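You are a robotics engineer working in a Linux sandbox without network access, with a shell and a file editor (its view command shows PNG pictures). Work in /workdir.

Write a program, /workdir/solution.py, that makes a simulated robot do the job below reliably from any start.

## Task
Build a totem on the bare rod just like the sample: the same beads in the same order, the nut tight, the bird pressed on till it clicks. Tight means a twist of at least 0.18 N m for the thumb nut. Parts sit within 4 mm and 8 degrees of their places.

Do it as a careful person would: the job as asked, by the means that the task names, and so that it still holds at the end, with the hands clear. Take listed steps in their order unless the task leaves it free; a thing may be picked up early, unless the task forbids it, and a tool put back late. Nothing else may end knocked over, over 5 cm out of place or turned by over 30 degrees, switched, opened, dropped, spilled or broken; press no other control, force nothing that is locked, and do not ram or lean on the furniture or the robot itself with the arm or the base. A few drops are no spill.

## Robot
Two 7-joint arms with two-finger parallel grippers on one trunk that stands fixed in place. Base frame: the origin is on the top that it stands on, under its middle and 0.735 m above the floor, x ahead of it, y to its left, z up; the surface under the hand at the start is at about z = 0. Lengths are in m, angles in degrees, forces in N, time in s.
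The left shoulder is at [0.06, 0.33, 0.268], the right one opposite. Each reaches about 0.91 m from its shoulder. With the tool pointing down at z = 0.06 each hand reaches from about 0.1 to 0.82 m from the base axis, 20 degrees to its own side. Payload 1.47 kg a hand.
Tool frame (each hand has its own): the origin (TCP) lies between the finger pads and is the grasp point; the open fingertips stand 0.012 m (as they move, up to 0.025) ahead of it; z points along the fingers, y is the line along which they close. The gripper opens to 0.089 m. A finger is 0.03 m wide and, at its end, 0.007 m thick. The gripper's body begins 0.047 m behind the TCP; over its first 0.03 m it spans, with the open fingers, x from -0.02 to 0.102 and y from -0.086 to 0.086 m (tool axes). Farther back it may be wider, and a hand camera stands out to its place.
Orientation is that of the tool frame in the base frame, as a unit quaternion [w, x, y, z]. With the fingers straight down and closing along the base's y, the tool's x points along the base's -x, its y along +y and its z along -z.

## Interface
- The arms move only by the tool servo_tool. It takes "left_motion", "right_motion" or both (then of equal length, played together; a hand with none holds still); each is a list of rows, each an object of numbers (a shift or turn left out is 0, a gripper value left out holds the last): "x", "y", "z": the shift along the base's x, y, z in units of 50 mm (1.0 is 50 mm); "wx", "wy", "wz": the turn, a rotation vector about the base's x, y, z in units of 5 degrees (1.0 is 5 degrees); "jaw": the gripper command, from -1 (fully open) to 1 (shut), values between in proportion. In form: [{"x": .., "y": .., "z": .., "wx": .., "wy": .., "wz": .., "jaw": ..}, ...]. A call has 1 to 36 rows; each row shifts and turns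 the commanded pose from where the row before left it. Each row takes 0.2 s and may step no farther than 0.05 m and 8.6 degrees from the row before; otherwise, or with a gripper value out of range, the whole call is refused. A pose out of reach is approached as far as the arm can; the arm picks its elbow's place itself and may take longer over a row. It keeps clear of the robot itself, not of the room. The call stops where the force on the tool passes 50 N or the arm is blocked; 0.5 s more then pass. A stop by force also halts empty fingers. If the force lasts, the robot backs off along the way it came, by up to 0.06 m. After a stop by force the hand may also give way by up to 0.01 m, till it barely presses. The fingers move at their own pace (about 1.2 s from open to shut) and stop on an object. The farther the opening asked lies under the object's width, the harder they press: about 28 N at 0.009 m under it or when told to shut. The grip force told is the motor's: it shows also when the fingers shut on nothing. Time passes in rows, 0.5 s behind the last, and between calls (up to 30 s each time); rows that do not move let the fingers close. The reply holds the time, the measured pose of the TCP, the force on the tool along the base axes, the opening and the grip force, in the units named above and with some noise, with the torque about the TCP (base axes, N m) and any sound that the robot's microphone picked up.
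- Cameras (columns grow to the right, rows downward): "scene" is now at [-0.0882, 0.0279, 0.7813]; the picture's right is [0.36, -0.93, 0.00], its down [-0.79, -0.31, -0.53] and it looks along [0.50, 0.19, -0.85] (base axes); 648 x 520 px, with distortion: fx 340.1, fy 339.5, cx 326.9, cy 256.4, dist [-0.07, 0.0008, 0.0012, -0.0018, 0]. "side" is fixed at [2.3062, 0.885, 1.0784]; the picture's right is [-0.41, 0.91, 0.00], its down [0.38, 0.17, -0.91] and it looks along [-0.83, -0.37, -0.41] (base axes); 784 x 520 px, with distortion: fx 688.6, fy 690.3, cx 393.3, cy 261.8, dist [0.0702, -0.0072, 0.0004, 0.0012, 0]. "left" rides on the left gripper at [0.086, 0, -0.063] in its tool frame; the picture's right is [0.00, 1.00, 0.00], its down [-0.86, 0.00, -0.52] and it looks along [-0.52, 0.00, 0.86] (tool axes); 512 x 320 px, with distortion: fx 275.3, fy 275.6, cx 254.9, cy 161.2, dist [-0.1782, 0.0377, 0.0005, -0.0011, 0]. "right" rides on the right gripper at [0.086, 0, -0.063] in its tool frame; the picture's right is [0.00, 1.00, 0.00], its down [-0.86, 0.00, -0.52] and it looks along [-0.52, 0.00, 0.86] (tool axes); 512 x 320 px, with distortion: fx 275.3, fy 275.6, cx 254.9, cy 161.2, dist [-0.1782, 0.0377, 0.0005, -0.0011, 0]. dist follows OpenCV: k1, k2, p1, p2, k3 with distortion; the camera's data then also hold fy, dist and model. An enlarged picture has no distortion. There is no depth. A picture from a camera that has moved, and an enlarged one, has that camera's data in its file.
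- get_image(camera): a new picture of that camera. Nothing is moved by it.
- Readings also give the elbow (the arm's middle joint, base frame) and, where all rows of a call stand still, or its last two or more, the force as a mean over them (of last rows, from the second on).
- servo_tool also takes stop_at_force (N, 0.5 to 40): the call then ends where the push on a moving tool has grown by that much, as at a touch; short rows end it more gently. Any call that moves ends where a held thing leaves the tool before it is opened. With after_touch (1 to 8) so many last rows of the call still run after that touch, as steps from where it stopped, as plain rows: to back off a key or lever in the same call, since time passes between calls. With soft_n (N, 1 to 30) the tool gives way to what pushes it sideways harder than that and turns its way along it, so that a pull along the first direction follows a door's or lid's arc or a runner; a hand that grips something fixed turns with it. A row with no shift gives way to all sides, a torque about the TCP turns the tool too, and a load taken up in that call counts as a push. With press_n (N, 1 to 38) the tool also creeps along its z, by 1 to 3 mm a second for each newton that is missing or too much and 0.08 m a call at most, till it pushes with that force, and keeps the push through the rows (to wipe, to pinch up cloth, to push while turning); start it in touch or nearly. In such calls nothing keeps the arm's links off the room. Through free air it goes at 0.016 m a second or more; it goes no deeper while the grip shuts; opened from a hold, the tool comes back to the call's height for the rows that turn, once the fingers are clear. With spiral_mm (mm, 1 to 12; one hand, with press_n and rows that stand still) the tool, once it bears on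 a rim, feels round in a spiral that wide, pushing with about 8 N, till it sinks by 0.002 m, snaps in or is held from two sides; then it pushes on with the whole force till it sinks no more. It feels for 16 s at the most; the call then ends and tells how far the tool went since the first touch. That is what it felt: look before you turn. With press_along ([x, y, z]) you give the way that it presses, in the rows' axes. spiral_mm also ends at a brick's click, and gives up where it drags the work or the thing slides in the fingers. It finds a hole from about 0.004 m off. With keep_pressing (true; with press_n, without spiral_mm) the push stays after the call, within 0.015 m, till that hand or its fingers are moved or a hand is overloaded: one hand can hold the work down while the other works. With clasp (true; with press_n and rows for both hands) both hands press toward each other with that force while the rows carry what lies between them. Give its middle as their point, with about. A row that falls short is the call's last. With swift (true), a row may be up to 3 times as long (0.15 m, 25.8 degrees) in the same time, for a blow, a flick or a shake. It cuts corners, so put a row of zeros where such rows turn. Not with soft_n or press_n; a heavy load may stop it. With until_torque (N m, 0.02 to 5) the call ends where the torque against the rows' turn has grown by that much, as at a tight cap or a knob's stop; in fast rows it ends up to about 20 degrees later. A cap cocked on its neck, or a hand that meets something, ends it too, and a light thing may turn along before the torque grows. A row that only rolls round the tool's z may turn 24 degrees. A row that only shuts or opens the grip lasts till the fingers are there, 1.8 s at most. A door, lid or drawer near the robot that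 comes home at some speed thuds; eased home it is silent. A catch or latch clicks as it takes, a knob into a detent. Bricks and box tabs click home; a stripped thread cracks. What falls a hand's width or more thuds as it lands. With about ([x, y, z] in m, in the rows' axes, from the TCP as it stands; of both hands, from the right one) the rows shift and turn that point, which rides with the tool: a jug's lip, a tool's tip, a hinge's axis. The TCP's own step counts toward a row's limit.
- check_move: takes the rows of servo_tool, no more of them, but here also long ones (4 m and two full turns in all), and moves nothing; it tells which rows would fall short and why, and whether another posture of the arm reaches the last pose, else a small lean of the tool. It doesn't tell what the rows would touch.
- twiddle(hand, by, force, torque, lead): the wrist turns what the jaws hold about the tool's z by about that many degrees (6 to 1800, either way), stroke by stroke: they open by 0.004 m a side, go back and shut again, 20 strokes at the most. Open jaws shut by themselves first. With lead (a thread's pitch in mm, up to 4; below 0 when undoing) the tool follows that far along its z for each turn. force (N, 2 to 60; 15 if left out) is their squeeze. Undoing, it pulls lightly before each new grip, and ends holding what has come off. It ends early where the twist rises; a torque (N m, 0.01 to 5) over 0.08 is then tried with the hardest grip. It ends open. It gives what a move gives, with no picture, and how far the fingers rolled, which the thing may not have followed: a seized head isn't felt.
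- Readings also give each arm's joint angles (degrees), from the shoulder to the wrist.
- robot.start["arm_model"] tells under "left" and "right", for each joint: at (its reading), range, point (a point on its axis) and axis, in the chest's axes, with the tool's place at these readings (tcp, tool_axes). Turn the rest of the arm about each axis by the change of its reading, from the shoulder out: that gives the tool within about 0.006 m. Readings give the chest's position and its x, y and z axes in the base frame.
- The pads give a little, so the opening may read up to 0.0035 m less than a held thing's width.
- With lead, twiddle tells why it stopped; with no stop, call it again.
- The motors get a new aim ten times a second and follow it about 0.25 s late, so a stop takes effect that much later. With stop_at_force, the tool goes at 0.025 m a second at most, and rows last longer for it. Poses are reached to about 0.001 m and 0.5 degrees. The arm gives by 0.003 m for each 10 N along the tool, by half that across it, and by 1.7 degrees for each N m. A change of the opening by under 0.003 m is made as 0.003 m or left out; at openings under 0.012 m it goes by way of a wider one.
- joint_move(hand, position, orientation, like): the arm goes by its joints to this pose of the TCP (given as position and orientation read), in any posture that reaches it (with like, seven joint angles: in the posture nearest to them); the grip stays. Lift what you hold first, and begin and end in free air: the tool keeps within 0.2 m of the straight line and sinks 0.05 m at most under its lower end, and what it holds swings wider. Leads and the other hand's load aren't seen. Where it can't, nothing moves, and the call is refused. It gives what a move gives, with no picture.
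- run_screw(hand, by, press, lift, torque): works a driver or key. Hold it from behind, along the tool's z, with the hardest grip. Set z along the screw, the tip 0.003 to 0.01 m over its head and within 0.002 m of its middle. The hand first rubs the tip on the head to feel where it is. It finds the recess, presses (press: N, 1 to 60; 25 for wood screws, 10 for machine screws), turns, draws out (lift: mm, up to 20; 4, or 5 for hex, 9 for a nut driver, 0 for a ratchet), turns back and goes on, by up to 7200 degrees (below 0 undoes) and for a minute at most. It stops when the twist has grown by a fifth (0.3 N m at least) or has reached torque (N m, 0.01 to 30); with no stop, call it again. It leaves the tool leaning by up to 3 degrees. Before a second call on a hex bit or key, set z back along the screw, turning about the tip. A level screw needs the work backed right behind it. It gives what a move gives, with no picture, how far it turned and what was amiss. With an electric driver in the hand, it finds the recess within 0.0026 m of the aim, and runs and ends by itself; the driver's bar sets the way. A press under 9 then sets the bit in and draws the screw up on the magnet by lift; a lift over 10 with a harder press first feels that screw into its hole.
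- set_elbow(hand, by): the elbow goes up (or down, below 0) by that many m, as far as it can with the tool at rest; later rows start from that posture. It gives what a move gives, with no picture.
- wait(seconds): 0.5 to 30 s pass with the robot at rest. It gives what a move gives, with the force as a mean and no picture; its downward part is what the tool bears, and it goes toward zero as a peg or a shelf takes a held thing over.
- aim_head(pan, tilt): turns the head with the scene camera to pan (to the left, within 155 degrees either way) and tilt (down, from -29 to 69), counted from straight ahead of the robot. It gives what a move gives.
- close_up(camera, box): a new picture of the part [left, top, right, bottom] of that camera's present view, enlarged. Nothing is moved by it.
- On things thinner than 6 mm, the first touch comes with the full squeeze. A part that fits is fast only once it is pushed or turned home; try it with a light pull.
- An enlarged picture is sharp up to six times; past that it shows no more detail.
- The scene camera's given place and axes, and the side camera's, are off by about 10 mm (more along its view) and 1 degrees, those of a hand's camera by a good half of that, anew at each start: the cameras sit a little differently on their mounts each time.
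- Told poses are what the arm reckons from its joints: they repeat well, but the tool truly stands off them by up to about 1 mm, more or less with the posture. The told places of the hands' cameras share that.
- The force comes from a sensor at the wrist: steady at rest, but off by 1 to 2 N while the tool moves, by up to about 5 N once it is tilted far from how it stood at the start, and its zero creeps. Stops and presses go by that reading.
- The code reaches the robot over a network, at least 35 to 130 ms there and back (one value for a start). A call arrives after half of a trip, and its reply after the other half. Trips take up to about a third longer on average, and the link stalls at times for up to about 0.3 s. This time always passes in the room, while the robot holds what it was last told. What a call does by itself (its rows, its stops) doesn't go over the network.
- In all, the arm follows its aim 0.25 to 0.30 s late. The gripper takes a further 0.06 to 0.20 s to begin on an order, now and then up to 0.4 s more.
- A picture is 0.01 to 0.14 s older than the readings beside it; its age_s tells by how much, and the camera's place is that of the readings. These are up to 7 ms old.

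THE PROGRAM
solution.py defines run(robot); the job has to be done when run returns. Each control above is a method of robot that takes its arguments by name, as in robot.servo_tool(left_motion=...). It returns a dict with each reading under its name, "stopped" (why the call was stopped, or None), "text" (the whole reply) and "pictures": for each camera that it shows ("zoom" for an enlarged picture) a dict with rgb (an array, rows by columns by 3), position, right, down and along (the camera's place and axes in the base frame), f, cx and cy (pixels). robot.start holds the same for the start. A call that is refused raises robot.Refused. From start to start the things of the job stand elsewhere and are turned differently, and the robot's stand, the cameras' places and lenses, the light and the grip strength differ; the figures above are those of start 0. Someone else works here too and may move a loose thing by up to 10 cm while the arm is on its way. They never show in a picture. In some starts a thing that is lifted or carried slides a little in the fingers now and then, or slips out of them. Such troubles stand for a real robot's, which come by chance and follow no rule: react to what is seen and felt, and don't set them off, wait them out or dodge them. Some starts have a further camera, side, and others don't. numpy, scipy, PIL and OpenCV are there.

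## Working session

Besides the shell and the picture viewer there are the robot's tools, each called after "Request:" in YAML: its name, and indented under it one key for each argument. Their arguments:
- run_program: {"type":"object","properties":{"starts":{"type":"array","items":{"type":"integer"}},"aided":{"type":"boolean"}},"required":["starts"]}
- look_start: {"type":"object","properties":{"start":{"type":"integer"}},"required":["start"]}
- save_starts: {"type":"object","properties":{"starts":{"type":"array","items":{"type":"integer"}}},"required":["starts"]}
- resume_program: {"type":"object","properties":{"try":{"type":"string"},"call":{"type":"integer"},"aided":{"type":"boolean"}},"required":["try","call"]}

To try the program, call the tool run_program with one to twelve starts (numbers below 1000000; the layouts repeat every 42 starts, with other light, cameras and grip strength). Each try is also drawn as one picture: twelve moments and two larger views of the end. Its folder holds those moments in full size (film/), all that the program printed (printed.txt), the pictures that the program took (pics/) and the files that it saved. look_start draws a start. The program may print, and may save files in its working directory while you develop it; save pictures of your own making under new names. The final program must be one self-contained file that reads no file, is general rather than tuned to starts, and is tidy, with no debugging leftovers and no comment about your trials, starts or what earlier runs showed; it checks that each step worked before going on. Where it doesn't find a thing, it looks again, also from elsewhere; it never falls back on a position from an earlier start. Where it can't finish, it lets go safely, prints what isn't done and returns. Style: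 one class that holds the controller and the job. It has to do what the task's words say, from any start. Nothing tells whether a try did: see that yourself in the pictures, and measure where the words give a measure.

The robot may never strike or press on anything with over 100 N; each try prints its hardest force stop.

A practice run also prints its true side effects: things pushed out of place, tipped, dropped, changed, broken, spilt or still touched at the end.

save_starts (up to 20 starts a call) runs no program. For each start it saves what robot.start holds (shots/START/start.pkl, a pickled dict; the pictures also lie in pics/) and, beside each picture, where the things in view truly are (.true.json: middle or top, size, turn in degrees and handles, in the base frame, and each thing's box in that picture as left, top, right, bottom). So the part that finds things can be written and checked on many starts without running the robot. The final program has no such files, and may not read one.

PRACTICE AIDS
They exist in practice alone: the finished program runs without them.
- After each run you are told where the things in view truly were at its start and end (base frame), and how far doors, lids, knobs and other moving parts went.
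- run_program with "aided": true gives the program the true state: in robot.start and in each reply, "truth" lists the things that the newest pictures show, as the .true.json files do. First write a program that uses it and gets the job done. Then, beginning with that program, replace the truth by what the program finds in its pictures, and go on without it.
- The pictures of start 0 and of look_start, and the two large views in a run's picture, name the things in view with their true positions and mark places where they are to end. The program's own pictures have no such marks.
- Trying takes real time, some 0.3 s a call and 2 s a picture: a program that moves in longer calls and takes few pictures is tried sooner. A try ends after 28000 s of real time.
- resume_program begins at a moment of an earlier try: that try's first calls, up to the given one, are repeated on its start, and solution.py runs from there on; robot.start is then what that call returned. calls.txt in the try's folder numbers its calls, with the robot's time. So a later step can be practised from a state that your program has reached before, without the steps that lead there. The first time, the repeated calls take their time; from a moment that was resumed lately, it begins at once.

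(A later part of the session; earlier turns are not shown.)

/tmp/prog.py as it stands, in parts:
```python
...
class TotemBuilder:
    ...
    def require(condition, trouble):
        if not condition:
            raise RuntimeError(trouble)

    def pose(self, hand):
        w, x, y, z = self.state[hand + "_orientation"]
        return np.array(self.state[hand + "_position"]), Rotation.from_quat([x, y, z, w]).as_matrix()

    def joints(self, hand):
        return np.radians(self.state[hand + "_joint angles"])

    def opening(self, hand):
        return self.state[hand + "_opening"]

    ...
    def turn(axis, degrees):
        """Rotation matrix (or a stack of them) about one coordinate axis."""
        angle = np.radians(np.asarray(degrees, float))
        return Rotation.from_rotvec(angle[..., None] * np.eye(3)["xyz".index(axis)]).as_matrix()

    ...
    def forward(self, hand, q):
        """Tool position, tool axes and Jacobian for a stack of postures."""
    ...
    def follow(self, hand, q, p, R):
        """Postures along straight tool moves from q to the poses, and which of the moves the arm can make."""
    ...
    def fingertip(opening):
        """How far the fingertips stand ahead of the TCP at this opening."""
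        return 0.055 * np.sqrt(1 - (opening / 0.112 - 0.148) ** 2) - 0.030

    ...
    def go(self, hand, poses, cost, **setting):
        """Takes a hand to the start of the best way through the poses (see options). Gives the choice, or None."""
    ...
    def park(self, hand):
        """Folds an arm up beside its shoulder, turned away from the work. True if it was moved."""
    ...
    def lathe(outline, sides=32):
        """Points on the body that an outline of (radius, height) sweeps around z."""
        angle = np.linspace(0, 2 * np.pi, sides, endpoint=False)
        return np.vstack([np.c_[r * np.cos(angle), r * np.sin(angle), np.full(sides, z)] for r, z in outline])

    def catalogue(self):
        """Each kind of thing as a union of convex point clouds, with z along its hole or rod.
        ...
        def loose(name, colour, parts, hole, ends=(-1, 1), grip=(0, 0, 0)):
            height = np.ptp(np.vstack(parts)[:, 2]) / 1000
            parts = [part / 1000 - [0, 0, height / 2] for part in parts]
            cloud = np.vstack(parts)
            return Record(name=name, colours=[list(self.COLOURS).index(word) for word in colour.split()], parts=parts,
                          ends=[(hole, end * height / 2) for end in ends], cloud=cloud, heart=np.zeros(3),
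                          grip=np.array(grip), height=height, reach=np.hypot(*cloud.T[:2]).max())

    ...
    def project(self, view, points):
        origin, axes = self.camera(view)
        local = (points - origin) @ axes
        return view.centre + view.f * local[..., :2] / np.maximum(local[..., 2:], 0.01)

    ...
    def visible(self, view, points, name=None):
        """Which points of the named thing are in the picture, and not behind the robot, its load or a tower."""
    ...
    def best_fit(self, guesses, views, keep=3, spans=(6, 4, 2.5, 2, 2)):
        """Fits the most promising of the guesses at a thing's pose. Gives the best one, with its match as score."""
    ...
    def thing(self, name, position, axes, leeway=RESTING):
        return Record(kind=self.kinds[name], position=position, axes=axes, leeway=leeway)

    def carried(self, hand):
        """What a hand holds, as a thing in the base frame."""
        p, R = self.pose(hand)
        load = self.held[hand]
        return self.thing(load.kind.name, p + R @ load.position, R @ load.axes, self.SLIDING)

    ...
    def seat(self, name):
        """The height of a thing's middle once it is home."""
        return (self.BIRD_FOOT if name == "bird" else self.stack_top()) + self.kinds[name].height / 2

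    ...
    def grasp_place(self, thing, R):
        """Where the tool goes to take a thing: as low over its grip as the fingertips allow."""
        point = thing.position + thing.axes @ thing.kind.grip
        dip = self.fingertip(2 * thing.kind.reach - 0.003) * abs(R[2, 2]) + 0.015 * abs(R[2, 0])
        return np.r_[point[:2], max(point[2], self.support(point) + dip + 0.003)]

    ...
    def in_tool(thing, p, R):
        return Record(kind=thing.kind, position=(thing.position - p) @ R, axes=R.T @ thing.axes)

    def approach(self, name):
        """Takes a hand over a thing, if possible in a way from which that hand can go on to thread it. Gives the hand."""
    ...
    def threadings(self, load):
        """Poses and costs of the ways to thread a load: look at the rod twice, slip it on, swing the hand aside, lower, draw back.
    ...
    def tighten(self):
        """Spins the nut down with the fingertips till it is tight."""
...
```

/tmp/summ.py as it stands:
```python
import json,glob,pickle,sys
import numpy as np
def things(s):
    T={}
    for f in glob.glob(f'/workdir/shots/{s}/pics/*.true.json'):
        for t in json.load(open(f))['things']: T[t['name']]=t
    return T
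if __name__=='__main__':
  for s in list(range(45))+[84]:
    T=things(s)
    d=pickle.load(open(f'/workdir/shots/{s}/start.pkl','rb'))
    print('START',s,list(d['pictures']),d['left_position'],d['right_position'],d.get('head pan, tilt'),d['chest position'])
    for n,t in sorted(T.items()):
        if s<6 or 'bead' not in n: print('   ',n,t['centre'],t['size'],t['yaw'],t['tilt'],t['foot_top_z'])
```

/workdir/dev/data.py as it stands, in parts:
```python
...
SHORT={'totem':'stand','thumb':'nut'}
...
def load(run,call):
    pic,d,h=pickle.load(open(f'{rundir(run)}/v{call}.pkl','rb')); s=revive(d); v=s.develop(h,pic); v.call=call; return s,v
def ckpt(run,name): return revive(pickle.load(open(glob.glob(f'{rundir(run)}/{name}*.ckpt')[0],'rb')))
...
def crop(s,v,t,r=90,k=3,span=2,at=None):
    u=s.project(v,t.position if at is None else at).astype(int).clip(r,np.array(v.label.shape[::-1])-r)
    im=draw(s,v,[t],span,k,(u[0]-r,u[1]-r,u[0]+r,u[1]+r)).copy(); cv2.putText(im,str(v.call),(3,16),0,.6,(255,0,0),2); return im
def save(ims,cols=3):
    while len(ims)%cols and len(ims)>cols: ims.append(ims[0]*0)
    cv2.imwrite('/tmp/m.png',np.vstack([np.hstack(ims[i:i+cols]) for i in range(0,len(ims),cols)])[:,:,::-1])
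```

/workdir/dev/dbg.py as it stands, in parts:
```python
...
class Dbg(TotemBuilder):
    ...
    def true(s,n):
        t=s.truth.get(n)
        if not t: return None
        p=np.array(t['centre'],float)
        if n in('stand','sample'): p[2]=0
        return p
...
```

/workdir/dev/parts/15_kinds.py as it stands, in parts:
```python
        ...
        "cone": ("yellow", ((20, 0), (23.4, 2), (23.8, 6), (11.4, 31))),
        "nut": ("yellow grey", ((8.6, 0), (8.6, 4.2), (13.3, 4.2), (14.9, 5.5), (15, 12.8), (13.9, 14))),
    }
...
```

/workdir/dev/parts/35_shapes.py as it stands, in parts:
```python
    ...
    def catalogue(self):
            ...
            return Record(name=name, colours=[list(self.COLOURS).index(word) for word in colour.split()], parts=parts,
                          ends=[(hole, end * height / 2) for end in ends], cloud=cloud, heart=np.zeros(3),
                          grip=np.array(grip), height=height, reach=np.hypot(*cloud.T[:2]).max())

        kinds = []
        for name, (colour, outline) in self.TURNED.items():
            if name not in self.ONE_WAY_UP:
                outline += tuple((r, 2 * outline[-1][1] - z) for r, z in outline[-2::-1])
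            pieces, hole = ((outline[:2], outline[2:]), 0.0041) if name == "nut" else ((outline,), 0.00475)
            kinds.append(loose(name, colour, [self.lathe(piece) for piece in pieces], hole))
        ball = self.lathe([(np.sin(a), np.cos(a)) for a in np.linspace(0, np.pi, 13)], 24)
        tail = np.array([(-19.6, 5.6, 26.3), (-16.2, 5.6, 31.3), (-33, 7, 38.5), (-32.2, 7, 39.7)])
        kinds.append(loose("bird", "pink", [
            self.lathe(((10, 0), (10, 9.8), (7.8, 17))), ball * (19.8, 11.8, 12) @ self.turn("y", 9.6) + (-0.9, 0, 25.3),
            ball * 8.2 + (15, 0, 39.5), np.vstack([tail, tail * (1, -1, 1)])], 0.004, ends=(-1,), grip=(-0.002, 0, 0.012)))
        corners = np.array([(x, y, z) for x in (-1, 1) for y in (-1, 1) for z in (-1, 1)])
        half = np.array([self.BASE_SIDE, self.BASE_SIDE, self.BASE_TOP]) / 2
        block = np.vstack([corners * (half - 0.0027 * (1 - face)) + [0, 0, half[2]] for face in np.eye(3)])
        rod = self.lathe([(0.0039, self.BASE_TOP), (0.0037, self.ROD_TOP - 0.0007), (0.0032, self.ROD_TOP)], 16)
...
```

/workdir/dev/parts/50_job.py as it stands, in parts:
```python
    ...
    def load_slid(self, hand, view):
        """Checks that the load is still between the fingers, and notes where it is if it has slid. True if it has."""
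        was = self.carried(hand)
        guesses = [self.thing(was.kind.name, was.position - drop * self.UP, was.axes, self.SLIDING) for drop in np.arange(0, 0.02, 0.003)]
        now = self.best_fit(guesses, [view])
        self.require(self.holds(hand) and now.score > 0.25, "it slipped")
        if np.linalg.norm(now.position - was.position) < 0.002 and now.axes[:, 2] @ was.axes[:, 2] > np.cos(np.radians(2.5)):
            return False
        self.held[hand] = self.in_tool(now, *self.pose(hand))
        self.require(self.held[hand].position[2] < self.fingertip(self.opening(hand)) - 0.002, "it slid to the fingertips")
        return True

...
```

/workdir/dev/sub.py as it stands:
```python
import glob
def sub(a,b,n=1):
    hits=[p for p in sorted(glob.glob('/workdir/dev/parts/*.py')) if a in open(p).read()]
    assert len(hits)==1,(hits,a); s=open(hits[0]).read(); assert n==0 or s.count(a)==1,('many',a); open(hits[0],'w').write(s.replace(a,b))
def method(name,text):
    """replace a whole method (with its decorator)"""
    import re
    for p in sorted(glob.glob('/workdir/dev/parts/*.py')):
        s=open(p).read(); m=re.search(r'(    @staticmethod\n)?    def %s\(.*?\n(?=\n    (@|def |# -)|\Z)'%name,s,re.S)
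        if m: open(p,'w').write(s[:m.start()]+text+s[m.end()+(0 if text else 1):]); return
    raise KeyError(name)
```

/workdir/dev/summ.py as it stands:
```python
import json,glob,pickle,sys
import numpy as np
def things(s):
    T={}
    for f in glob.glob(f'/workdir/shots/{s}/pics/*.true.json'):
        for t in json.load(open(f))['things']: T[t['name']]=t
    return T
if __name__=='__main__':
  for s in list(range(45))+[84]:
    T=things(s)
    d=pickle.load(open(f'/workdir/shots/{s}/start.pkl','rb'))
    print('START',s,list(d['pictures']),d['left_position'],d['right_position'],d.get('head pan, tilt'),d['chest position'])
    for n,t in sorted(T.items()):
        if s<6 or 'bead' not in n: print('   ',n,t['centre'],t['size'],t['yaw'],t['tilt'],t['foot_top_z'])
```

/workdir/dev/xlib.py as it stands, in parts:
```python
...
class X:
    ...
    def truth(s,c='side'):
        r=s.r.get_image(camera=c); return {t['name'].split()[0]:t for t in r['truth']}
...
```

```bash
cd /workdir/dev; cat > /tmp/c.py <<'E'
from data import *
rows=pickle.load(open('/tmp/nutrows.pkl','rb'))
S=[]
rng=np.random.default_rng(0)
for d,c,dist,held,z,tilt,n in rows:
    if z>.01 or held: continue
    if dist>.2 and rng.random()>.25: continue
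    s,v=load(d,c)
    if not np.any(s.mounts[v.hand]): continue
    p=np.array(s.truth['nut']['centre'],float)
    if not s.visible(v,p+1.2*s.kinds['nut'].cloud[::5],'nut').all(): continue
    u=s.project(v,p).astype(int)
    r=70
    # keep a cropped view
    x0,y0=max(u[0]-r,0),max(u[1]-r,0)
    v.rgb=v.rgb[y0:u[1]+r,x0:u[0]+r].copy(); v.label=v.label[y0:u[1]+r,x0:u[0]+r].copy(); v.centre=v.centre-[x0,y0]
    S.append((d[14:],c,dist,n,p,v,dict(mounts=s.mounts,things={k:s.things[k] for k in ('stand','sample')},threaded=s.threaded)))
pickle.dump(S,open('/tmp/nutviews.pkl','wb')); print(len(S),np.histogram([r[2] for r in S],[0,.11,.2,.3,.45,1])[0])
E
PYTHONPATH=.:$PYTHONPATH python3 /tmp/c.py
cat > /tmp/d.py <<'E'
from data import *
S=pickle.load(open('/tmp/nutviews.pkl','rb'))
s,_=load('037_start50',296)
def ev(label):
    s.kinds=s.catalogue(); out=[]
    for d,c,dist,n,p,v,st in S:
        s.__dict__.update(st)
        t=s.best_fit([s.thing('nut',p+[.002,-.001,0],np.eye(3))],[v],spans=(14,8,4,2.5,2))
        ray=(p-v.position)[:2]; ray/=np.linalg.norm(ray)
        out.append((dist,t.score,1000*(t.position-p)[:2]@ray))
    o=np.array(out); print(label)
    for a,b in ((0,.11),(.11,.2),(.2,.3),(.3,1)):
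        m=o[(o[:,0]>a)&(o[:,0]<=b)]
        print('  ',a,b,len(m),'score pct',np.percentile(m[:,1],[0,5,25,50]).round(2),'<.4: %d'%(m[:,1]<.4).sum(),'err %.1f+-%.1f'%(m[:,2].mean(),m[:,2].std()))
    return o
if __name__=='__main__':
    ev('now')
    for r,lo in ((14.4,5.5),(14.2,8),(14.1,10),(14.1,12)):
        TB.TURNED['nut']=("yellow grey", ((8.6, 0), (8.6, 4.2), (13.3, lo-1.3), (r, lo), (r, 13), (13.9, 14)))
        ev((r,lo))
E
PYTHONPATH=.:$PYTHONPATH python3 /tmp/d.py
```

```text
188 [  0 111   6  35  36]
nowTraceback (most recent call last):
  File "/tmp/d.py", line 17, in <module>
    ev('now')
    ~~^^^^^^^
  File "/tmp/d.py", line 14, in ev
    print('  ',a,b,len(m),'score pct',np.percentile(m[:,1],[0,5,25,50]).round(2),'<.4: %d'%(m[:,1]<.4).sum(),'err %.1f+-%.1f'%(m[:,2].mean(),m[:,2].std()))
                                      ~~~~~~~~~~~~~^^^^^^^^^^^^^^^^^^^^
    return _quantile_unchecked(
        a, q, axis, out, overwrite_input, method, keepdims, weights)
    return _ureduce(a,
                    func=_quantile_ureduce_func,
    ...<5 lines>...
                    overwrite_input=overwrite_input,
                    method=method)
    r = func(a, **kwargs)
    result = _quantile(arr,
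                       quantiles=q,
    ...<2 lines>...
                       out=out,
                       weights=wgt)
    slices_having_nans = np.isnan(arr[-1, ...])
                                  ~~~^^^^^^^^^
IndexError: index -1 is out of bounds for axis 0 with size 0
```

```bash
cd /workdir/dev; sed -i 's/((0,.11),(.11,.2),(.2,.3),(.3,1))/((0,.135),(.135,.16),(.16,.3),(.3,1))/; s/        print(.  .,a,b,len(m)/        if len(m): print("  ",a,b,len(m)/' /tmp/d.py; PYTHONPATH=.:$PYTHONPATH python3 /tmp/d.py
```

```text
now
   0 0.135 25 score pct [0.38 0.51 0.63 0.66] <.4: 1 err 0.4+-0.8
   0.135 0.16 13 score pct [0.22 0.34 0.44 0.48] <.4: 1 err 1.1+-1.1
   0.16 0.3 79 score pct [0.16 0.23 0.36 0.48] <.4: 25 err 1.6+-1.6
   0.3 1 71 score pct [0.11 0.23 0.47 0.59] <.4: 13 err 0.8+-1.7
(14.4, 5.5)
   0 0.135 25 score pct [0.38 0.53 0.62 0.66] <.4: 1 err 0.3+-0.8
   0.135 0.16 13 score pct [0.44 0.44 0.47 0.48] <.4: 0 err 1.1+-1.1
   0.16 0.3 79 score pct [0.24 0.35 0.42 0.51] <.4: 14 err 1.6+-1.5
   0.3 1 71 score pct [0.11 0.31 0.54 0.59] <.4: 8 err 0.8+-1.3
(14.2, 8)
   0 0.135 25 score pct [0.37 0.44 0.57 0.63] <.4: 1 err 0.5+-0.8
   0.135 0.16 13 score pct [0.45 0.47 0.51 0.61] <.4: 0 err 0.9+-1.2
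   0.16 0.3 79 score pct [0.24 0.45 0.59 0.63] <.4: 1 err 1.2+-1.5
   0.3 1 71 score pct [0.08 0.36 0.57 0.63] <.4: 4 err 0.8+-2.5
(14.1, 10)
   0 0.135 25 score pct [0.38 0.47 0.62 0.66] <.4: 1 err 0.5+-0.8
   0.135 0.16 13 score pct [0.47 0.49 0.59 0.61] <.4: 0 err 0.6+-1.1
   0.16 0.3 79 score pct [0.22 0.44 0.6  0.65] <.4: 3 err 0.8+-1.4
   0.3 1 71 score pct [0.02 0.34 0.55 0.61] <.4: 4 err 0.7+-2.7
(14.1, 12)
   0 0.135 25 score pct [0.47 0.5  0.62 0.65] <.4: 0 err 0.2+-0.8
   0.135 0.16 13 score pct [0.35 0.36 0.44 0.46] <.4: 2 err 0.4+-1.2
   0.16 0.3 79 score pct [0.22 0.36 0.5  0.56] <.4: 6 err 0.6+-1.4
   0.3 1 71 score pct [0.02 0.19 0.54 0.57] <.4: 5 err 0.8+-3.1
```

```bash
cd /workdir/dev; cat > /tmp/e.py <<'E'
import sys; sys.path.insert(0,'/tmp')
from d import *
TB.TURNED['nut']=("yellow grey", ((8.6, 0), (8.6, 4.2), (13.3, 7.7), (14.2, 9), (14.2, 13), (13.9, 14)))
o=ev('x'); ims=[]
idx=list(np.argsort(o[:,1])[:12])+list(np.flatnonzero(o[:,0]<.135)[::3][:8])
for i in idx:
    d,c,dist,n,p,v,st=S[i]; s.__dict__.update(st)
    t=s.best_fit([s.thing('nut',p+[.002,-.001,0],np.eye(3))],[v],spans=(14,8,4,2.5,2))
    im=crop(s,v,t,r=45,k=3)
    im=cv2.resize(im,(270,270)); cv2.putText(im,'%s %.2f'%(d[:3]+d[8:],t.score),(3,260),0,.6,(0,0,255),2); ims.append(im)
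save(ims,5)
E
PYTHONPATH=.:$PYTHONPATH python3 /tmp/e.py
```

```text
x
   0 0.135 25 score pct [0.37 0.46 0.59 0.64] <.4: 1 err 0.5+-0.8
   0.135 0.16 13 score pct [0.51 0.54 0.58 0.62] <.4: 0 err 0.7+-1.2
   0.16 0.3 79 score pct [0.23 0.44 0.61 0.68] <.4: 1 err 1.0+-1.4
   0.3 1 71 score pct [0.02 0.34 0.58 0.63] <.4: 4 err 0.8+-2.8
```

View /tmp/m.png

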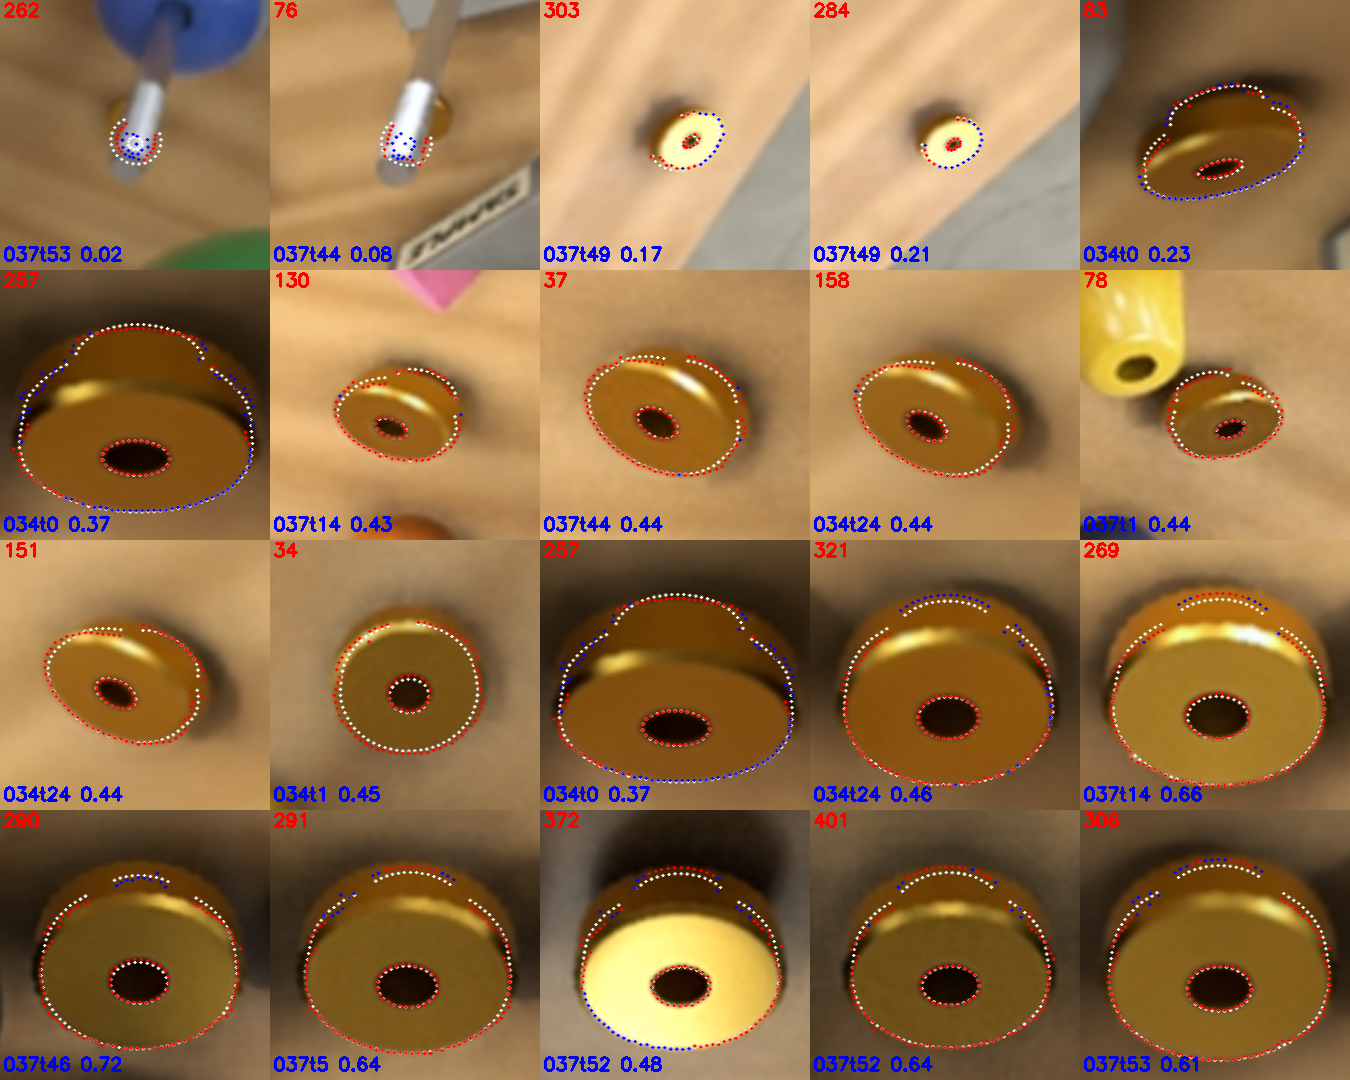

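```bash
cd /workdir/dev; cat > /tmp/f.py <<'E'
import sys; sys.path.insert(0,'/tmp')
from d import *
rows=pickle.load(open('/tmp/nutrows.pkl','rb'))
H=[load(d,c) for d,c,dist,held,z,tilt,n in rows if held and z>.02][::2]
orig=TB.catalogue
def mk(outline,hole):
    def cat(self):
        k=orig(self)
        if outline:
            part=self.lathe(outline)/1000-[0,0,.007]; n=k['nut']; n.parts=[part]; n.cloud=part; n.ends=[(hole,-.007),(hole,.007)]; n.reach=np.hypot(*part.T[:2]).max()
        return k
    TB.catalogue=cat
for outline,hole in ((None,0),(((8.6,0),(14.2,8),(14.2,14)),.0041),(((8.6,0),(14.2,8),(14.2,14)),.0044),(((8.6,0),(14.2,8),(14.2,14)),.00475),(((8.6,0),(14.2,10),(14.2,14)),.0044),(((8.6,0),(14.0,9),(14.0,14)),.0044),(((10,0),(14.2,9),(14.2,14)),.0044)):
    mk(outline,hole); ev((outline,hole)); r=[]
    for q,v in H:
        q.kinds=q.catalogue(); h=v.hand; q.held[h].kind=q.kinds['nut']; was=q.carried(h)
        now=q.best_fit([q.thing('nut',was.position-dr*q.UP,was.axes,q.SLIDING) for dr in np.arange(0,.02,.003)],[v])
        r.append((now.score,1000*(now.position[2]-q.truth['nut']['centre'][2]),np.degrees(np.arccos(now.axes[2,2]))-q.truth['nut']['tilt']))
    r=np.array(r); print('   held',len(r),np.percentile(r[:,0],[0,10,50]).round(2),'dz %.1f+-%.1f'%(r[:,1].mean(),r[:,1].std()),'tilt %.1f+-%.1f'%(r[:,2].mean(),r[:,2].std()))
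E
PYTHONPATH=.:$PYTHONPATH python3 /tmp/f.py
```

```text
(None, 0)
   0 0.135 25 score pct [0.38 0.51 0.63 0.66] <.4: 1 err 0.4+-0.8
   0.135 0.16 13 score pct [0.22 0.34 0.44 0.48] <.4: 1 err 1.1+-1.1
   0.16 0.3 79 score pct [0.16 0.23 0.36 0.48] <.4: 25 err 1.6+-1.6
   0.3 1 71 score pct [0.11 0.23 0.47 0.59] <.4: 13 err 0.8+-1.7
   held 26 [0.4  0.51 0.73] dz -0.7+-0.9 tilt 7.3+-31.4
(((8.6, 0), (14.2, 8), (14.2, 14)), 0.0041)
   0 0.135 25 score pct [0.36 0.42 0.54 0.58] <.4: 1 err 0.3+-0.9
   0.135 0.16 13 score pct [0.47 0.49 0.56 0.67] <.4: 0 err 0.7+-1.2
   0.16 0.3 79 score pct [0.27 0.44 0.56 0.66] <.4: 2 err 1.0+-1.5
   0.3 1 71 score pct [0.05 0.35 0.56 0.61] <.4: 4 err 0.6+-1.6
   held 26 [0.37 0.42 0.51] dz -0.8+-1.0 tilt 7.1+-30.5
(((8.6, 0), (14.2, 8), (14.2, 14)), 0.0044)
   0 0.135 25 score pct [0.35 0.42 0.54 0.58] <.4: 1 err 0.3+-0.9
   0.135 0.16 13 score pct [0.49 0.49 0.51 0.68] <.4: 0 err 0.7+-1.1
   0.16 0.3 79 score pct [0.26 0.41 0.54 0.66] <.4: 4 err 1.0+-1.5
   0.3 1 71 score pct [0.05 0.31 0.54 0.59] <.4: 6 err 0.7+-1.6
   held 26 [0.39 0.44 0.52] dz -0.7+-1.0 tilt 7.2+-30.7
(((8.6, 0), (14.2, 8), (14.2, 14)), 0.00475)
   0 0.135 25 score pct [0.33 0.4  0.5  0.56] <.4: 2 err 0.5+-0.9
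   0.135 0.16 13 score pct [0.37 0.38 0.41 0.57] <.4: 2 err 0.9+-1.1
   0.16 0.3 79 score pct [0.21 0.35 0.45 0.58] <.4: 10 err 1.1+-1.5
   0.3 1 71 score pct [0.04 0.3  0.49 0.55] <.4: 6 err 0.8+-1.7
   held 26 [0.35 0.42 0.51] dz -0.7+-1.0 tilt 7.5+-30.8
(((8.6, 0), (14.2, 10), (14.2, 14)), 0.0044)
   0 0.135 25 score pct [0.39 0.46 0.59 0.64] <.4: 1 err 0.4+-0.8
   0.135 0.16 13 score pct [0.54 0.55 0.6  0.69] <.4: 0 err 0.5+-1.1
   0.16 0.3 79 score pct [0.25 0.43 0.63 0.7 ] <.4: 2 err 0.8+-1.4
   0.3 1 71 score pct [0.06 0.35 0.57 0.61] <.4: 4 err 0.3+-2.0
   held 26 [0.43 0.47 0.58] dz -0.7+-1.1 tilt 6.9+-30.0
(((8.6, 0), (14.0, 9), (14.0, 14)), 0.0044)
   0 0.135 25 score pct [0.38 0.44 0.58 0.62] <.4: 1 err 0.5+-0.8
   0.135 0.16 13 score pct [0.49 0.51 0.58 0.64] <.4: 0 err 0.7+-1.2
   0.16 0.3 79 score pct [0.24 0.39 0.59 0.67] <.4: 5 err 0.9+-1.4
   0.3 1 71 score pct [0.06 0.33 0.55 0.6 ] <.4: 4 err 0.5+-1.9
   held 26 [0.43 0.47 0.56] dz -0.7+-1.1 tilt 7.0+-30.3
(((10, 0), (14.2, 9), (14.2, 14)), 0.0044)
   0 0.135 25 score pct [0.32 0.51 0.62 0.66] <.4: 1 err 0.3+-0.8
   0.135 0.16 13 score pct [0.5  0.5  0.54 0.7 ] <.4: 0 err 0.6+-1.1
   0.16 0.3 79 score pct [0.26 0.46 0.59 0.69] <.4: 3 err 0.9+-1.4
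   0.3 1 71 score pct [0.1  0.37 0.54 0.58] <.4: 4 err 0.5+-1.8
   held 26 [0.4  0.45 0.61] dz -0.8+-1.0 tilt 7.2+-31.1
```

```bash
cd /workdir/dev; cat > /tmp/g.py <<'E'
from sub import *
sub('''"nut": ("yellow grey", ((8.6, 0), (8.6, 4.2), (13.3, 4.2), (14.9, 5.5), (15, 12.8), (13.9, 14))),''','''"nut": ("yellow grey", ((10, 0), (14.2, 10), (14.2, 14))),''')
sub('''            pieces, hole = ((outline[:2], outline[2:]), 0.0041) if name == "nut" else ((outline,), 0.00475)
            kinds.append(loose(name, colour, [self.lathe(piece) for piece in pieces], hole))
''','''            hole, grip = (0.0042, 0.003) if name == "nut" else (0.00475, 0)
            kinds.append(loose(name, colour, [self.lathe(outline)], hole, grip=(0, 0, grip)))
''')
sub('''        self.require(self.held[hand].position[2] < self.fingertip(self.opening(hand)) - 0.002, "it slid to the fingertips")
''','''        depth = (self.held[hand].position + self.held[hand].axes @ was.kind.grip)[2]
        self.require(depth < self.fingertip(self.opening(hand)) - 0.002, "it slid to the fingertips")
''')
E
PYTHONPATH=.:$PYTHONPATH python3 /tmp/g.py; ls ../shots | tr '\n' ' '; ls ../shots/5 ../shots/5/pics; cat lay.py | head -30; python3 -c "
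import json,glob
print(open(glob.glob('/workdir/shots/5/**/*scene.true.json',recursive=True)[0]).read()[:900])"
```

```text
0 1 10 11 12 13 14 15 16 17 18 19 2 20 21 22 23 24 25 26 27 28 29 3 30 31 32 33 34 35 36 37 38 39 4 40 41 42 43 44 5 6 7 8 84 9 ../shots/5:
pics
start.pkl

../shots/5/pics:
000_left.json
000_left.png
000_left.true.json
000_right.json
000_right.png
000_right.true.json
000_scene.json
000_scene.png
000_scene.true.json
000_side.json
000_side.png
000_side.true.json
import sys; sys.path.insert(0,'/workdir/dev')
from summ import things
import numpy as np, cv2, pickle
W=270;k=240
tiles=[]
col={'ball':(0,150,150),'saucer':(230,200,0),'melon':(220,0,0),'drum':(200,200,200),'diamond':(0,0,255),'bell':(0,160,0),'berry':(255,120,0),'thumb':(130,90,0),'bird':(255,100,200),'barrel':(100,100,200),'cone':(200,200,100),'sample':(0,0,0),'totem':(90,90,90)}
def px(p): return (int(W-(p[1]+0.38)*k), int(W-30-p[0]*k))
for s in range(42):
    T=things(s); im=np.full((W,W,3),255,np.uint8)
    d=pickle.load(open(f'/workdir/shots/{s}/start.pkl','rb'))
    for p in ((.06,.33),(.06,-.33),(0,0)): cv2.circle(im,px(p),int(.06*k),(150,150,150),1)
    for n,t in T.items():
        c=col[n.split()[0]]; p=np.array(t['centre'][:2]); a=np.radians(t['yaw'])
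        if 'totem' in n:
            R=np.array([[np.cos(a),-np.sin(a)],[np.sin(a),np.cos(a)]])
            q=np.array([px(p+R@np.array(v)*.065) for v in ((1,1),(1,-1),(-1,-1),(-1,1))])
            cv2.polylines(im,[q],True,c,2 if 'sample' in n else 1)
        else: cv2.circle(im,px(p),int(t['size'][0]/2*k),c,-1)
    for h in('left','right'): cv2.drawMarker(im,px(d[h+'_position']),(255,0,0),cv2.MARKER_CROSS,10)
    cv2.putText(im,f"{s} n={len(T)} r={T.get('cone bead',{}).get('yaw')}",(2,14),0,.5,(255,0,0),1)
    cv2.rectangle(im,(0,0),(W-1,W-1),(0,0,0))
    tiles.append(im)
M=np.vstack([np.hstack(tiles[i*7:(i+1)*7]) for i in range(6)])
cv2.imwrite('/tmp/m.png',M[:,:,::-1])
{"time_s": 0.0, "things": [{"name": "totem stand", "centre": [0.462, 0.167, 0.144], "size": [0.13, 0.13, 0.288], "yaw": 48.0, "tilt": 0, "foot_top_z": [0.0, 0.288], "box": [233, 168, 305, 281]}, {"name": "ball bead", "centre": [0.664, 0.057, 0.02], "size": [0.048, 0.048, 0.04], "yaw": -71.0, "tilt": 0, "foot_top_z": [0.0, 0.04], "box": [306, 182, 323, 199]}, {"name": "saucer bead", "centre": [0.308, 0.221, 0.009], "size": [0.056, 0.056, 0.018], "yaw": 130.0, "tilt": 0, "foot_top_z": [0.0, 0.018], "box": [228, 292, 253, 313]}, {"name": "melon bead", "centre": [0.563, 0.06, 0.018], "size": [0.047, 0.047, 0.036], "yaw": -45.0, "tilt": 0, "foot_top_z": [0.0, 0.036], "box": [304, 209, 320, 227]}, {"name": "drum bead", "centre": [0.388, -0.089, 0.015], "size": [0.041, 0.041, 0.03], "yaw": -112.0, "tilt": 0, "foot_top_z": [0.0, 0.03], "box": [361, 265, 378, 283]}, {"name": "diamond bead", "cent
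```

```bash
cd /workdir/dev; cat summ.py | head -30; python3 lay.py; python3 - <<'E'
from data import *
s=ckpt('037_start53','*_bird'); b=s.things['bird']; print(b.position,b.axes,s.truth['bird'])
s=ckpt('037_start50','*_ball'); b=s.things['bird']; print(b.position,b.axes,s.truth['bird'])
E
```

```text
import json,glob,pickle,sys
import numpy as np
def things(s):
    T={}
    for f in glob.glob(f'/workdir/shots/{s}/pics/*.true.json'):
        for t in json.load(open(f))['things']: T[t['name']]=t
    return T
if __name__=='__main__':
  for s in list(range(45))+[84]:
    T=things(s)
    d=pickle.load(open(f'/workdir/shots/{s}/start.pkl','rb'))
    print('START',s,list(d['pictures']),d['left_position'],d['right_position'],d.get('head pan, tilt'),d['chest position'])
    for n,t in sorted(T.items()):
        if s<6 or 'bead' not in n: print('   ',n,t['centre'],t['size'],t['yaw'],t['tilt'],t['foot_top_z'])
[ 0.4553 -0.0863  0.0128] [[-0.7326  0.1906 -0.6534]
 [-0.6646  0.0066  0.7471]
 [ 0.1467  0.9816  0.1219]] {'name': 'bird finial', 'centre': [0.457, -0.086, 0.012], 'size': [0.062, 0.026, 0.048], 'yaw': -138.0, 'tilt': 84, 'foot_top_z': [-0.009, 0.033]}
[0.6902 0.1138 0.0128] [[-0.8874  0.1851 -0.4223]
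 [-0.4371 -0.0462  0.8982]
 [ 0.1467  0.9816  0.1219]] {'name': 'bird finial', 'centre': [0.691, 0.115, 0.012], 'size': [0.062, 0.026, 0.048], 'yaw': -155.0, 'tilt': 84, 'foot_top_z': [-0.009, 0.033]}
```

View /tmp/m.png

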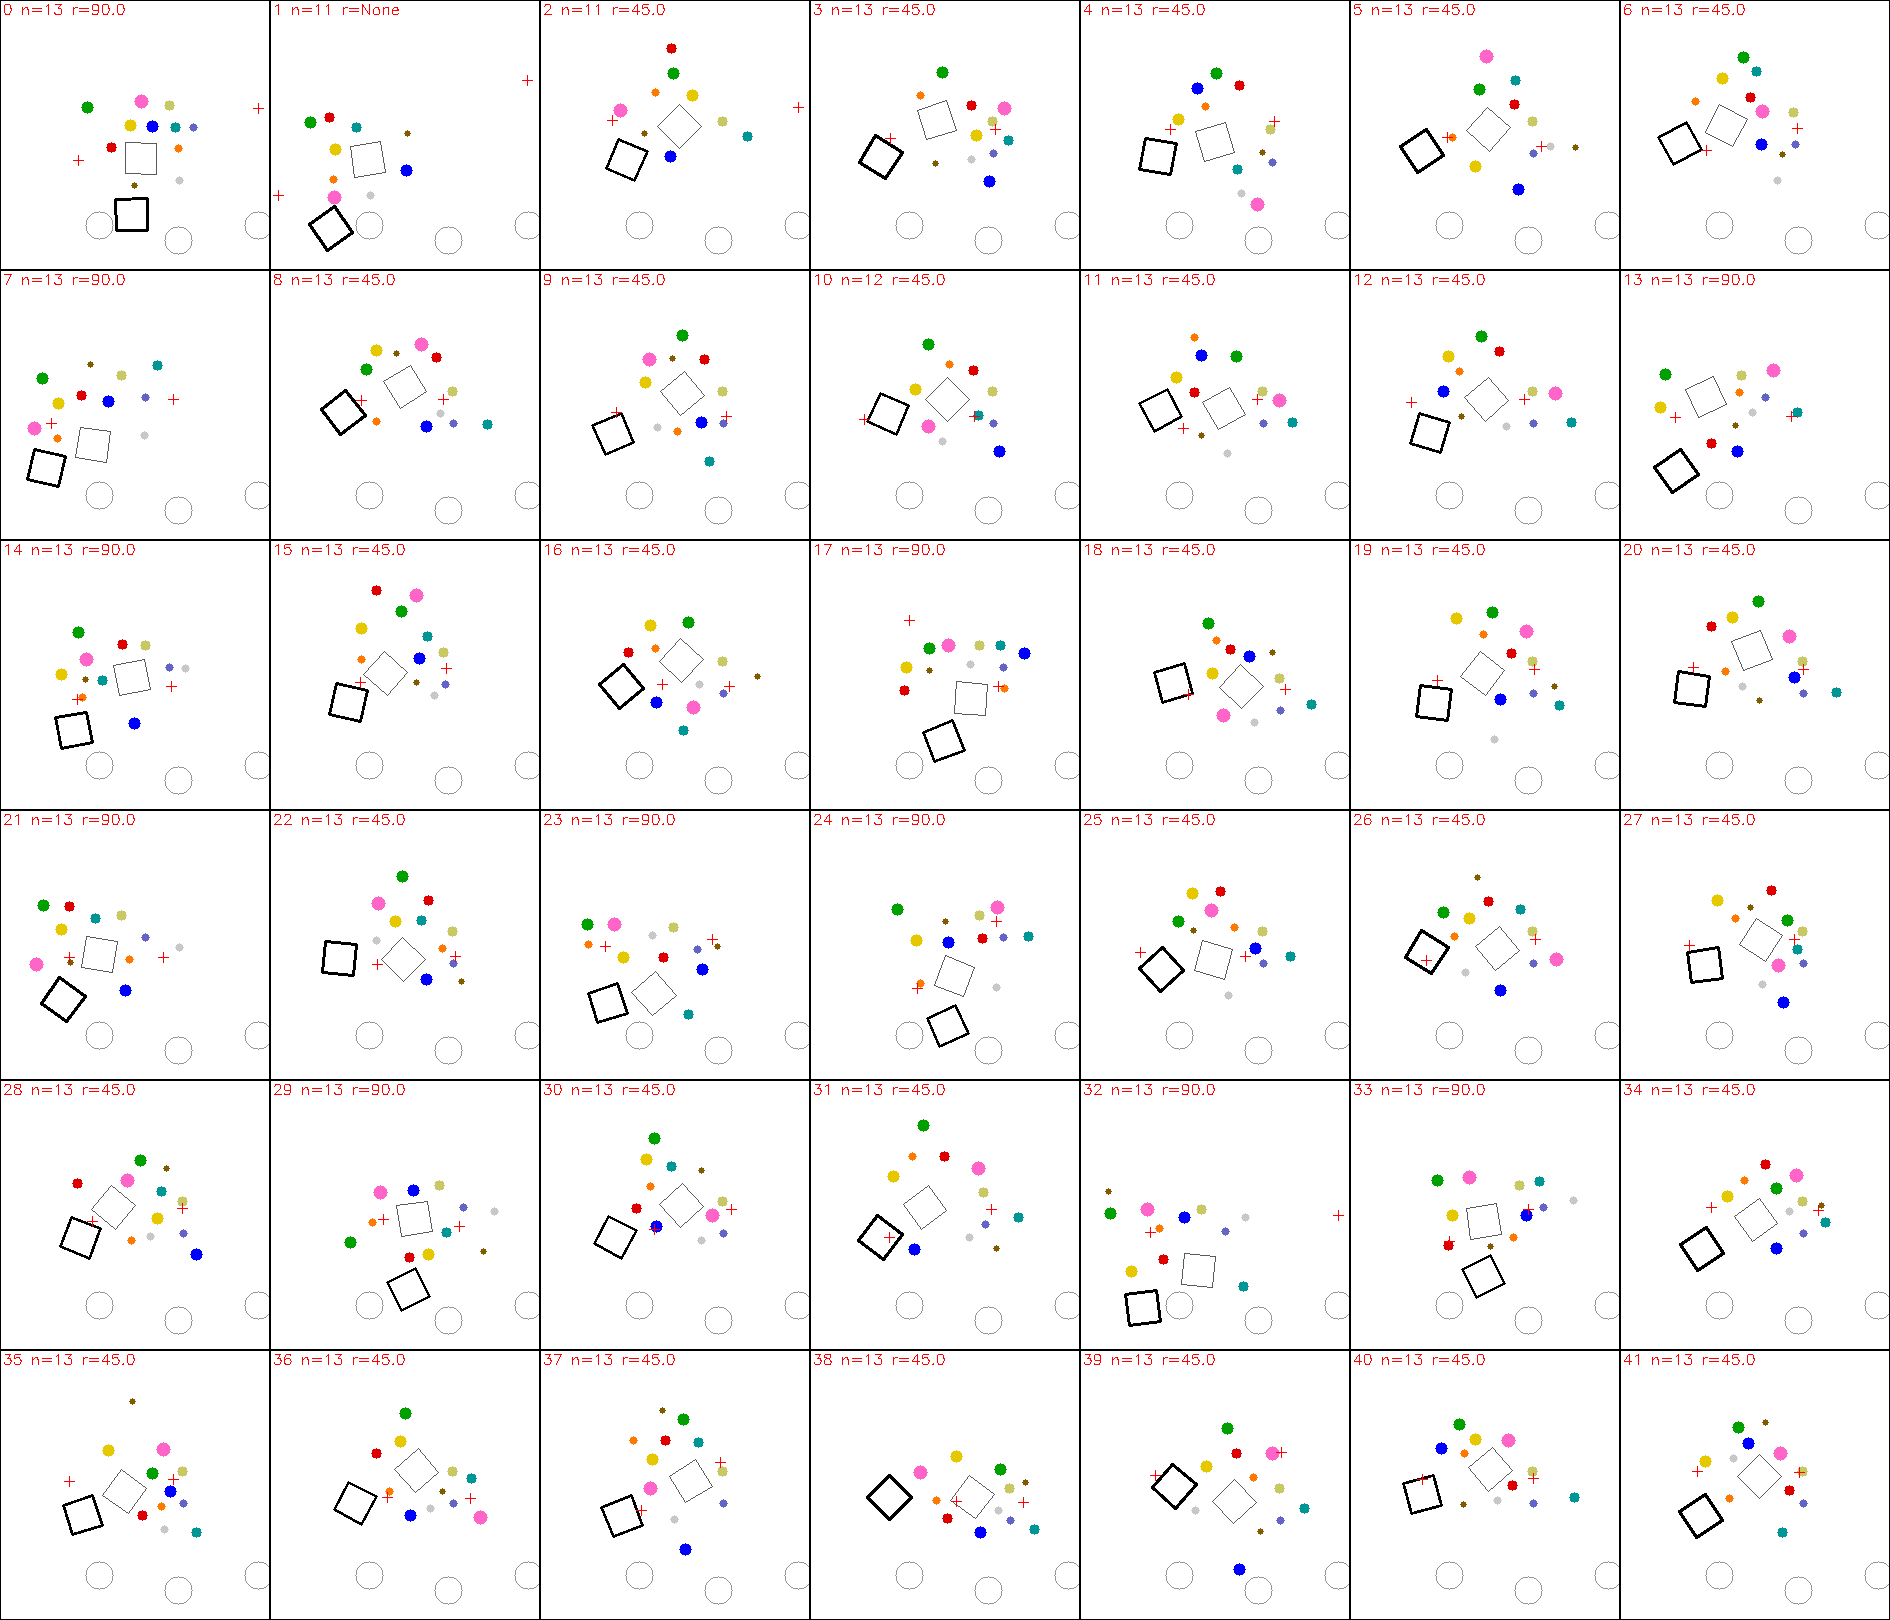

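```bash
cd /workdir/dev; cat > fake.py <<'E'
"""kinematic stand-in for the robot: checks planning on true layouts"""
from data import *
from summ import things as true_things
from scipy.spatial.transform import Rotation
ORDER='ball saucer melon drum diamond bell berry nut bird'.split()
class Fake(TB):
    def __init__(s,n):
        st=pickle.load(open(f'/workdir/shots/{n}/start.pkl','rb')); st.pop('pictures')
        super().__init__(Record(start=st,Refused=KeyError)); s.state=dict(st)
        for name,t in true_things(n).items():
            k=SHORT.get(name.split()[0],name.split()[0]); p=np.array(t['centre'],float); R=s.turn('z',t['yaw'])
            if k in('stand','sample'): p[2]=0
            if k=='bird': R=s.turn('z',t['yaw']+0)@s.turn('x',83)@s.turn('z',8.5); p[2]=.0128
            s.things[k]=s.thing(k,p,R)
        s.table+=[t.position for t in s.things.values()]
        for h in s.HANDS: s.setq(h,np.radians([[60,-60,-40,120,-30,100,-150]])[0]*0+s.joints(h))
        s.homes={}
        for h in ('right','left'): s.park(h); s.homes[h]=s.joints(h)
    def setq(s,h,q):
        p,R,_=s.forward(h,q[None]); s.state[h+'_joint angles']=np.degrees(q); s.state[h+'_position']=p[0]; s.state[h+'_orientation']=np.roll(Rotation.from_matrix(R[0]).as_quat(),1)
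    def travel(s,h,way): s.setq(h,way[-1])
    def grip(s,h,o): s.state[h+'_opening']=max(o,1e-4)
    def shift(s,h,by,spin=(0,0,0),step=0,**k):
        p,R=s.pose(h); path,able=s.follow(h,s.joints(h)[None],(p+by)[None],(Rotation.from_rotvec(spin).as_matrix()@R)[None]); s.setq(h,path[0,-1]); return able[0]
    def rest(s):
        for h in s.HANDS: s.setq(h,s.homes[h]); s.held[h]=None
E
cat > feas.py <<'E'
from fake import *
def take(s,name):
    thing=s.things[name]; h=s.approach(name); R=s.pose(h)[1]; p=s.grasp_place(thing,R); load=s.in_tool(thing,p,R)
    s.held[h]=load; del s.things[name]; s.grip(h,2*thing.kind.reach)
    poses,cost=s.threadings(load); c=s.go(h,poses,cost,opening=s.opening(h)+.014,load=load,work='stand')
    tag='%s%.0f'%(h[0],np.degrees(np.arcsin(-R[2,0])))
    if c is None: return tag+'-RELOC'
    fall=(poses[5][0][c]+poses[5][1][c]@load.position)[2]-s.seat(name)
    return tag+('' if fall<.025 or name in s.FASTENERS else '/f%.0f'%(fall*1000))
for n in map(int,sys.argv[1:]):
    t0=time.time(); s=Fake(n); out=[]
    for name in ORDER:
        s.rest()
        if name not in s.things: out.append('?'); s.threaded.append(name); continue
        try: out.append(name[:4]+':'+take(s,name))
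        except RuntimeError as e: out.append(name[:4]+':FAIL'); s.things.pop(name,0)
        s.threaded.append(name); s.rest()
        if name=='nut':
            s.command=lambda *a,**k:{'stopped':'torque asked'}
            try: s.tighten()
            except RuntimeError as e:
                if 'tight' not in str(e): out.append('TIGHTEN-FAIL')
    print(n,' '.join(o for o in out if not o.endswith((':l0',':l-0'))),'%.0fs'%(time.time()-t0),flush=True)
E
(python3 feas.py $(seq 0 2 41) > /tmp/f0.txt 2>&1 &  python3 feas.py $(seq 1 2 41) > /tmp/f1.txt 2>&1; wait); sort -n /tmp/f0.txt /tmp/f1.txt
```

```text
0 diam:l-0/f50 nut:FAIL 67s
1 drum:FAIL diam:l-0/f50 berr:l-15 bird:l-30 18s
2 melo:l-15 ? diam:l0/f50 nut:l-15 17s
3 diam:l0/f50 20s
4 diam:l-0/f50 bird:l-15 19s
5 diam:l-0/f50 20s
6 diam:l-0/f50 20s
7 diam:l-0/f50 TIGHTEN-FAIL bird:l-15 14s
8 diam:l-0/f50 bird:l15 17s
9 diam:l-0/f50 20s
10 drum:l-15 diam:l-0/f50 ? 16s
11 drum:l-15 diam:l-0/f50 bird:FAIL 16s
12 diam:l-0/f50 nut:l-15 19s
13 melo:l-15 diam:l-30/f50 25s
14 diam:l-15/f50 berr:l-15 17s
15 melo:l-15 diam:l-0/f50 berr:l-15 bird:l-15 13s
16 ball:l-15 melo:l-15 diam:l-0/f50 16s
17 ball:l-15 diam:l-15/f50 24s
18 diam:l-0/f50 11s
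19 drum:l-15 diam:l-0/f50 18s
20 diam:l-0/f50 bell:l-15 15s
21 diam:l-15/f50 nut:l-15 12s
22 diam:l-0/f50 10s
23 ball:l-15 diam:l-0/f50 7s
24 ball:r-0 diam:l-0/f50 berr:l-15 bird:r0 34s
25 drum:l-15 diam:l-0/f50 9s
26 diam:l-0/f50 15s
27 diam:l-0/f50 12s
28 diam:l-0/f50 bird:l-15 18s
29 melo:l-15 drum:r-0 diam:l-0/f50 29s
30 diam:l-0/f50 19s
31 diam:l-15/f50 bell:l-15 10s
32 sauc:l-15 melo:l-15 diam:l-0/f50 11s
33 melo:l-15 diam:l-0/f50 nut:l15 11s
34 diam:l-0/f50 14s
35 diam:l-0/f50 nut:l-15 16s
36 diam:l-0/f50 18s
37 diam:l-15/f50 16s
38 diam:l-0/f50 17s
39 diam:l15/f50 berr:l-15 33s
40 diam:l-0/f50 bird:FAIL 21s
41 diam:l-0/f50 berr:l-15 bird:FAIL 17s
```

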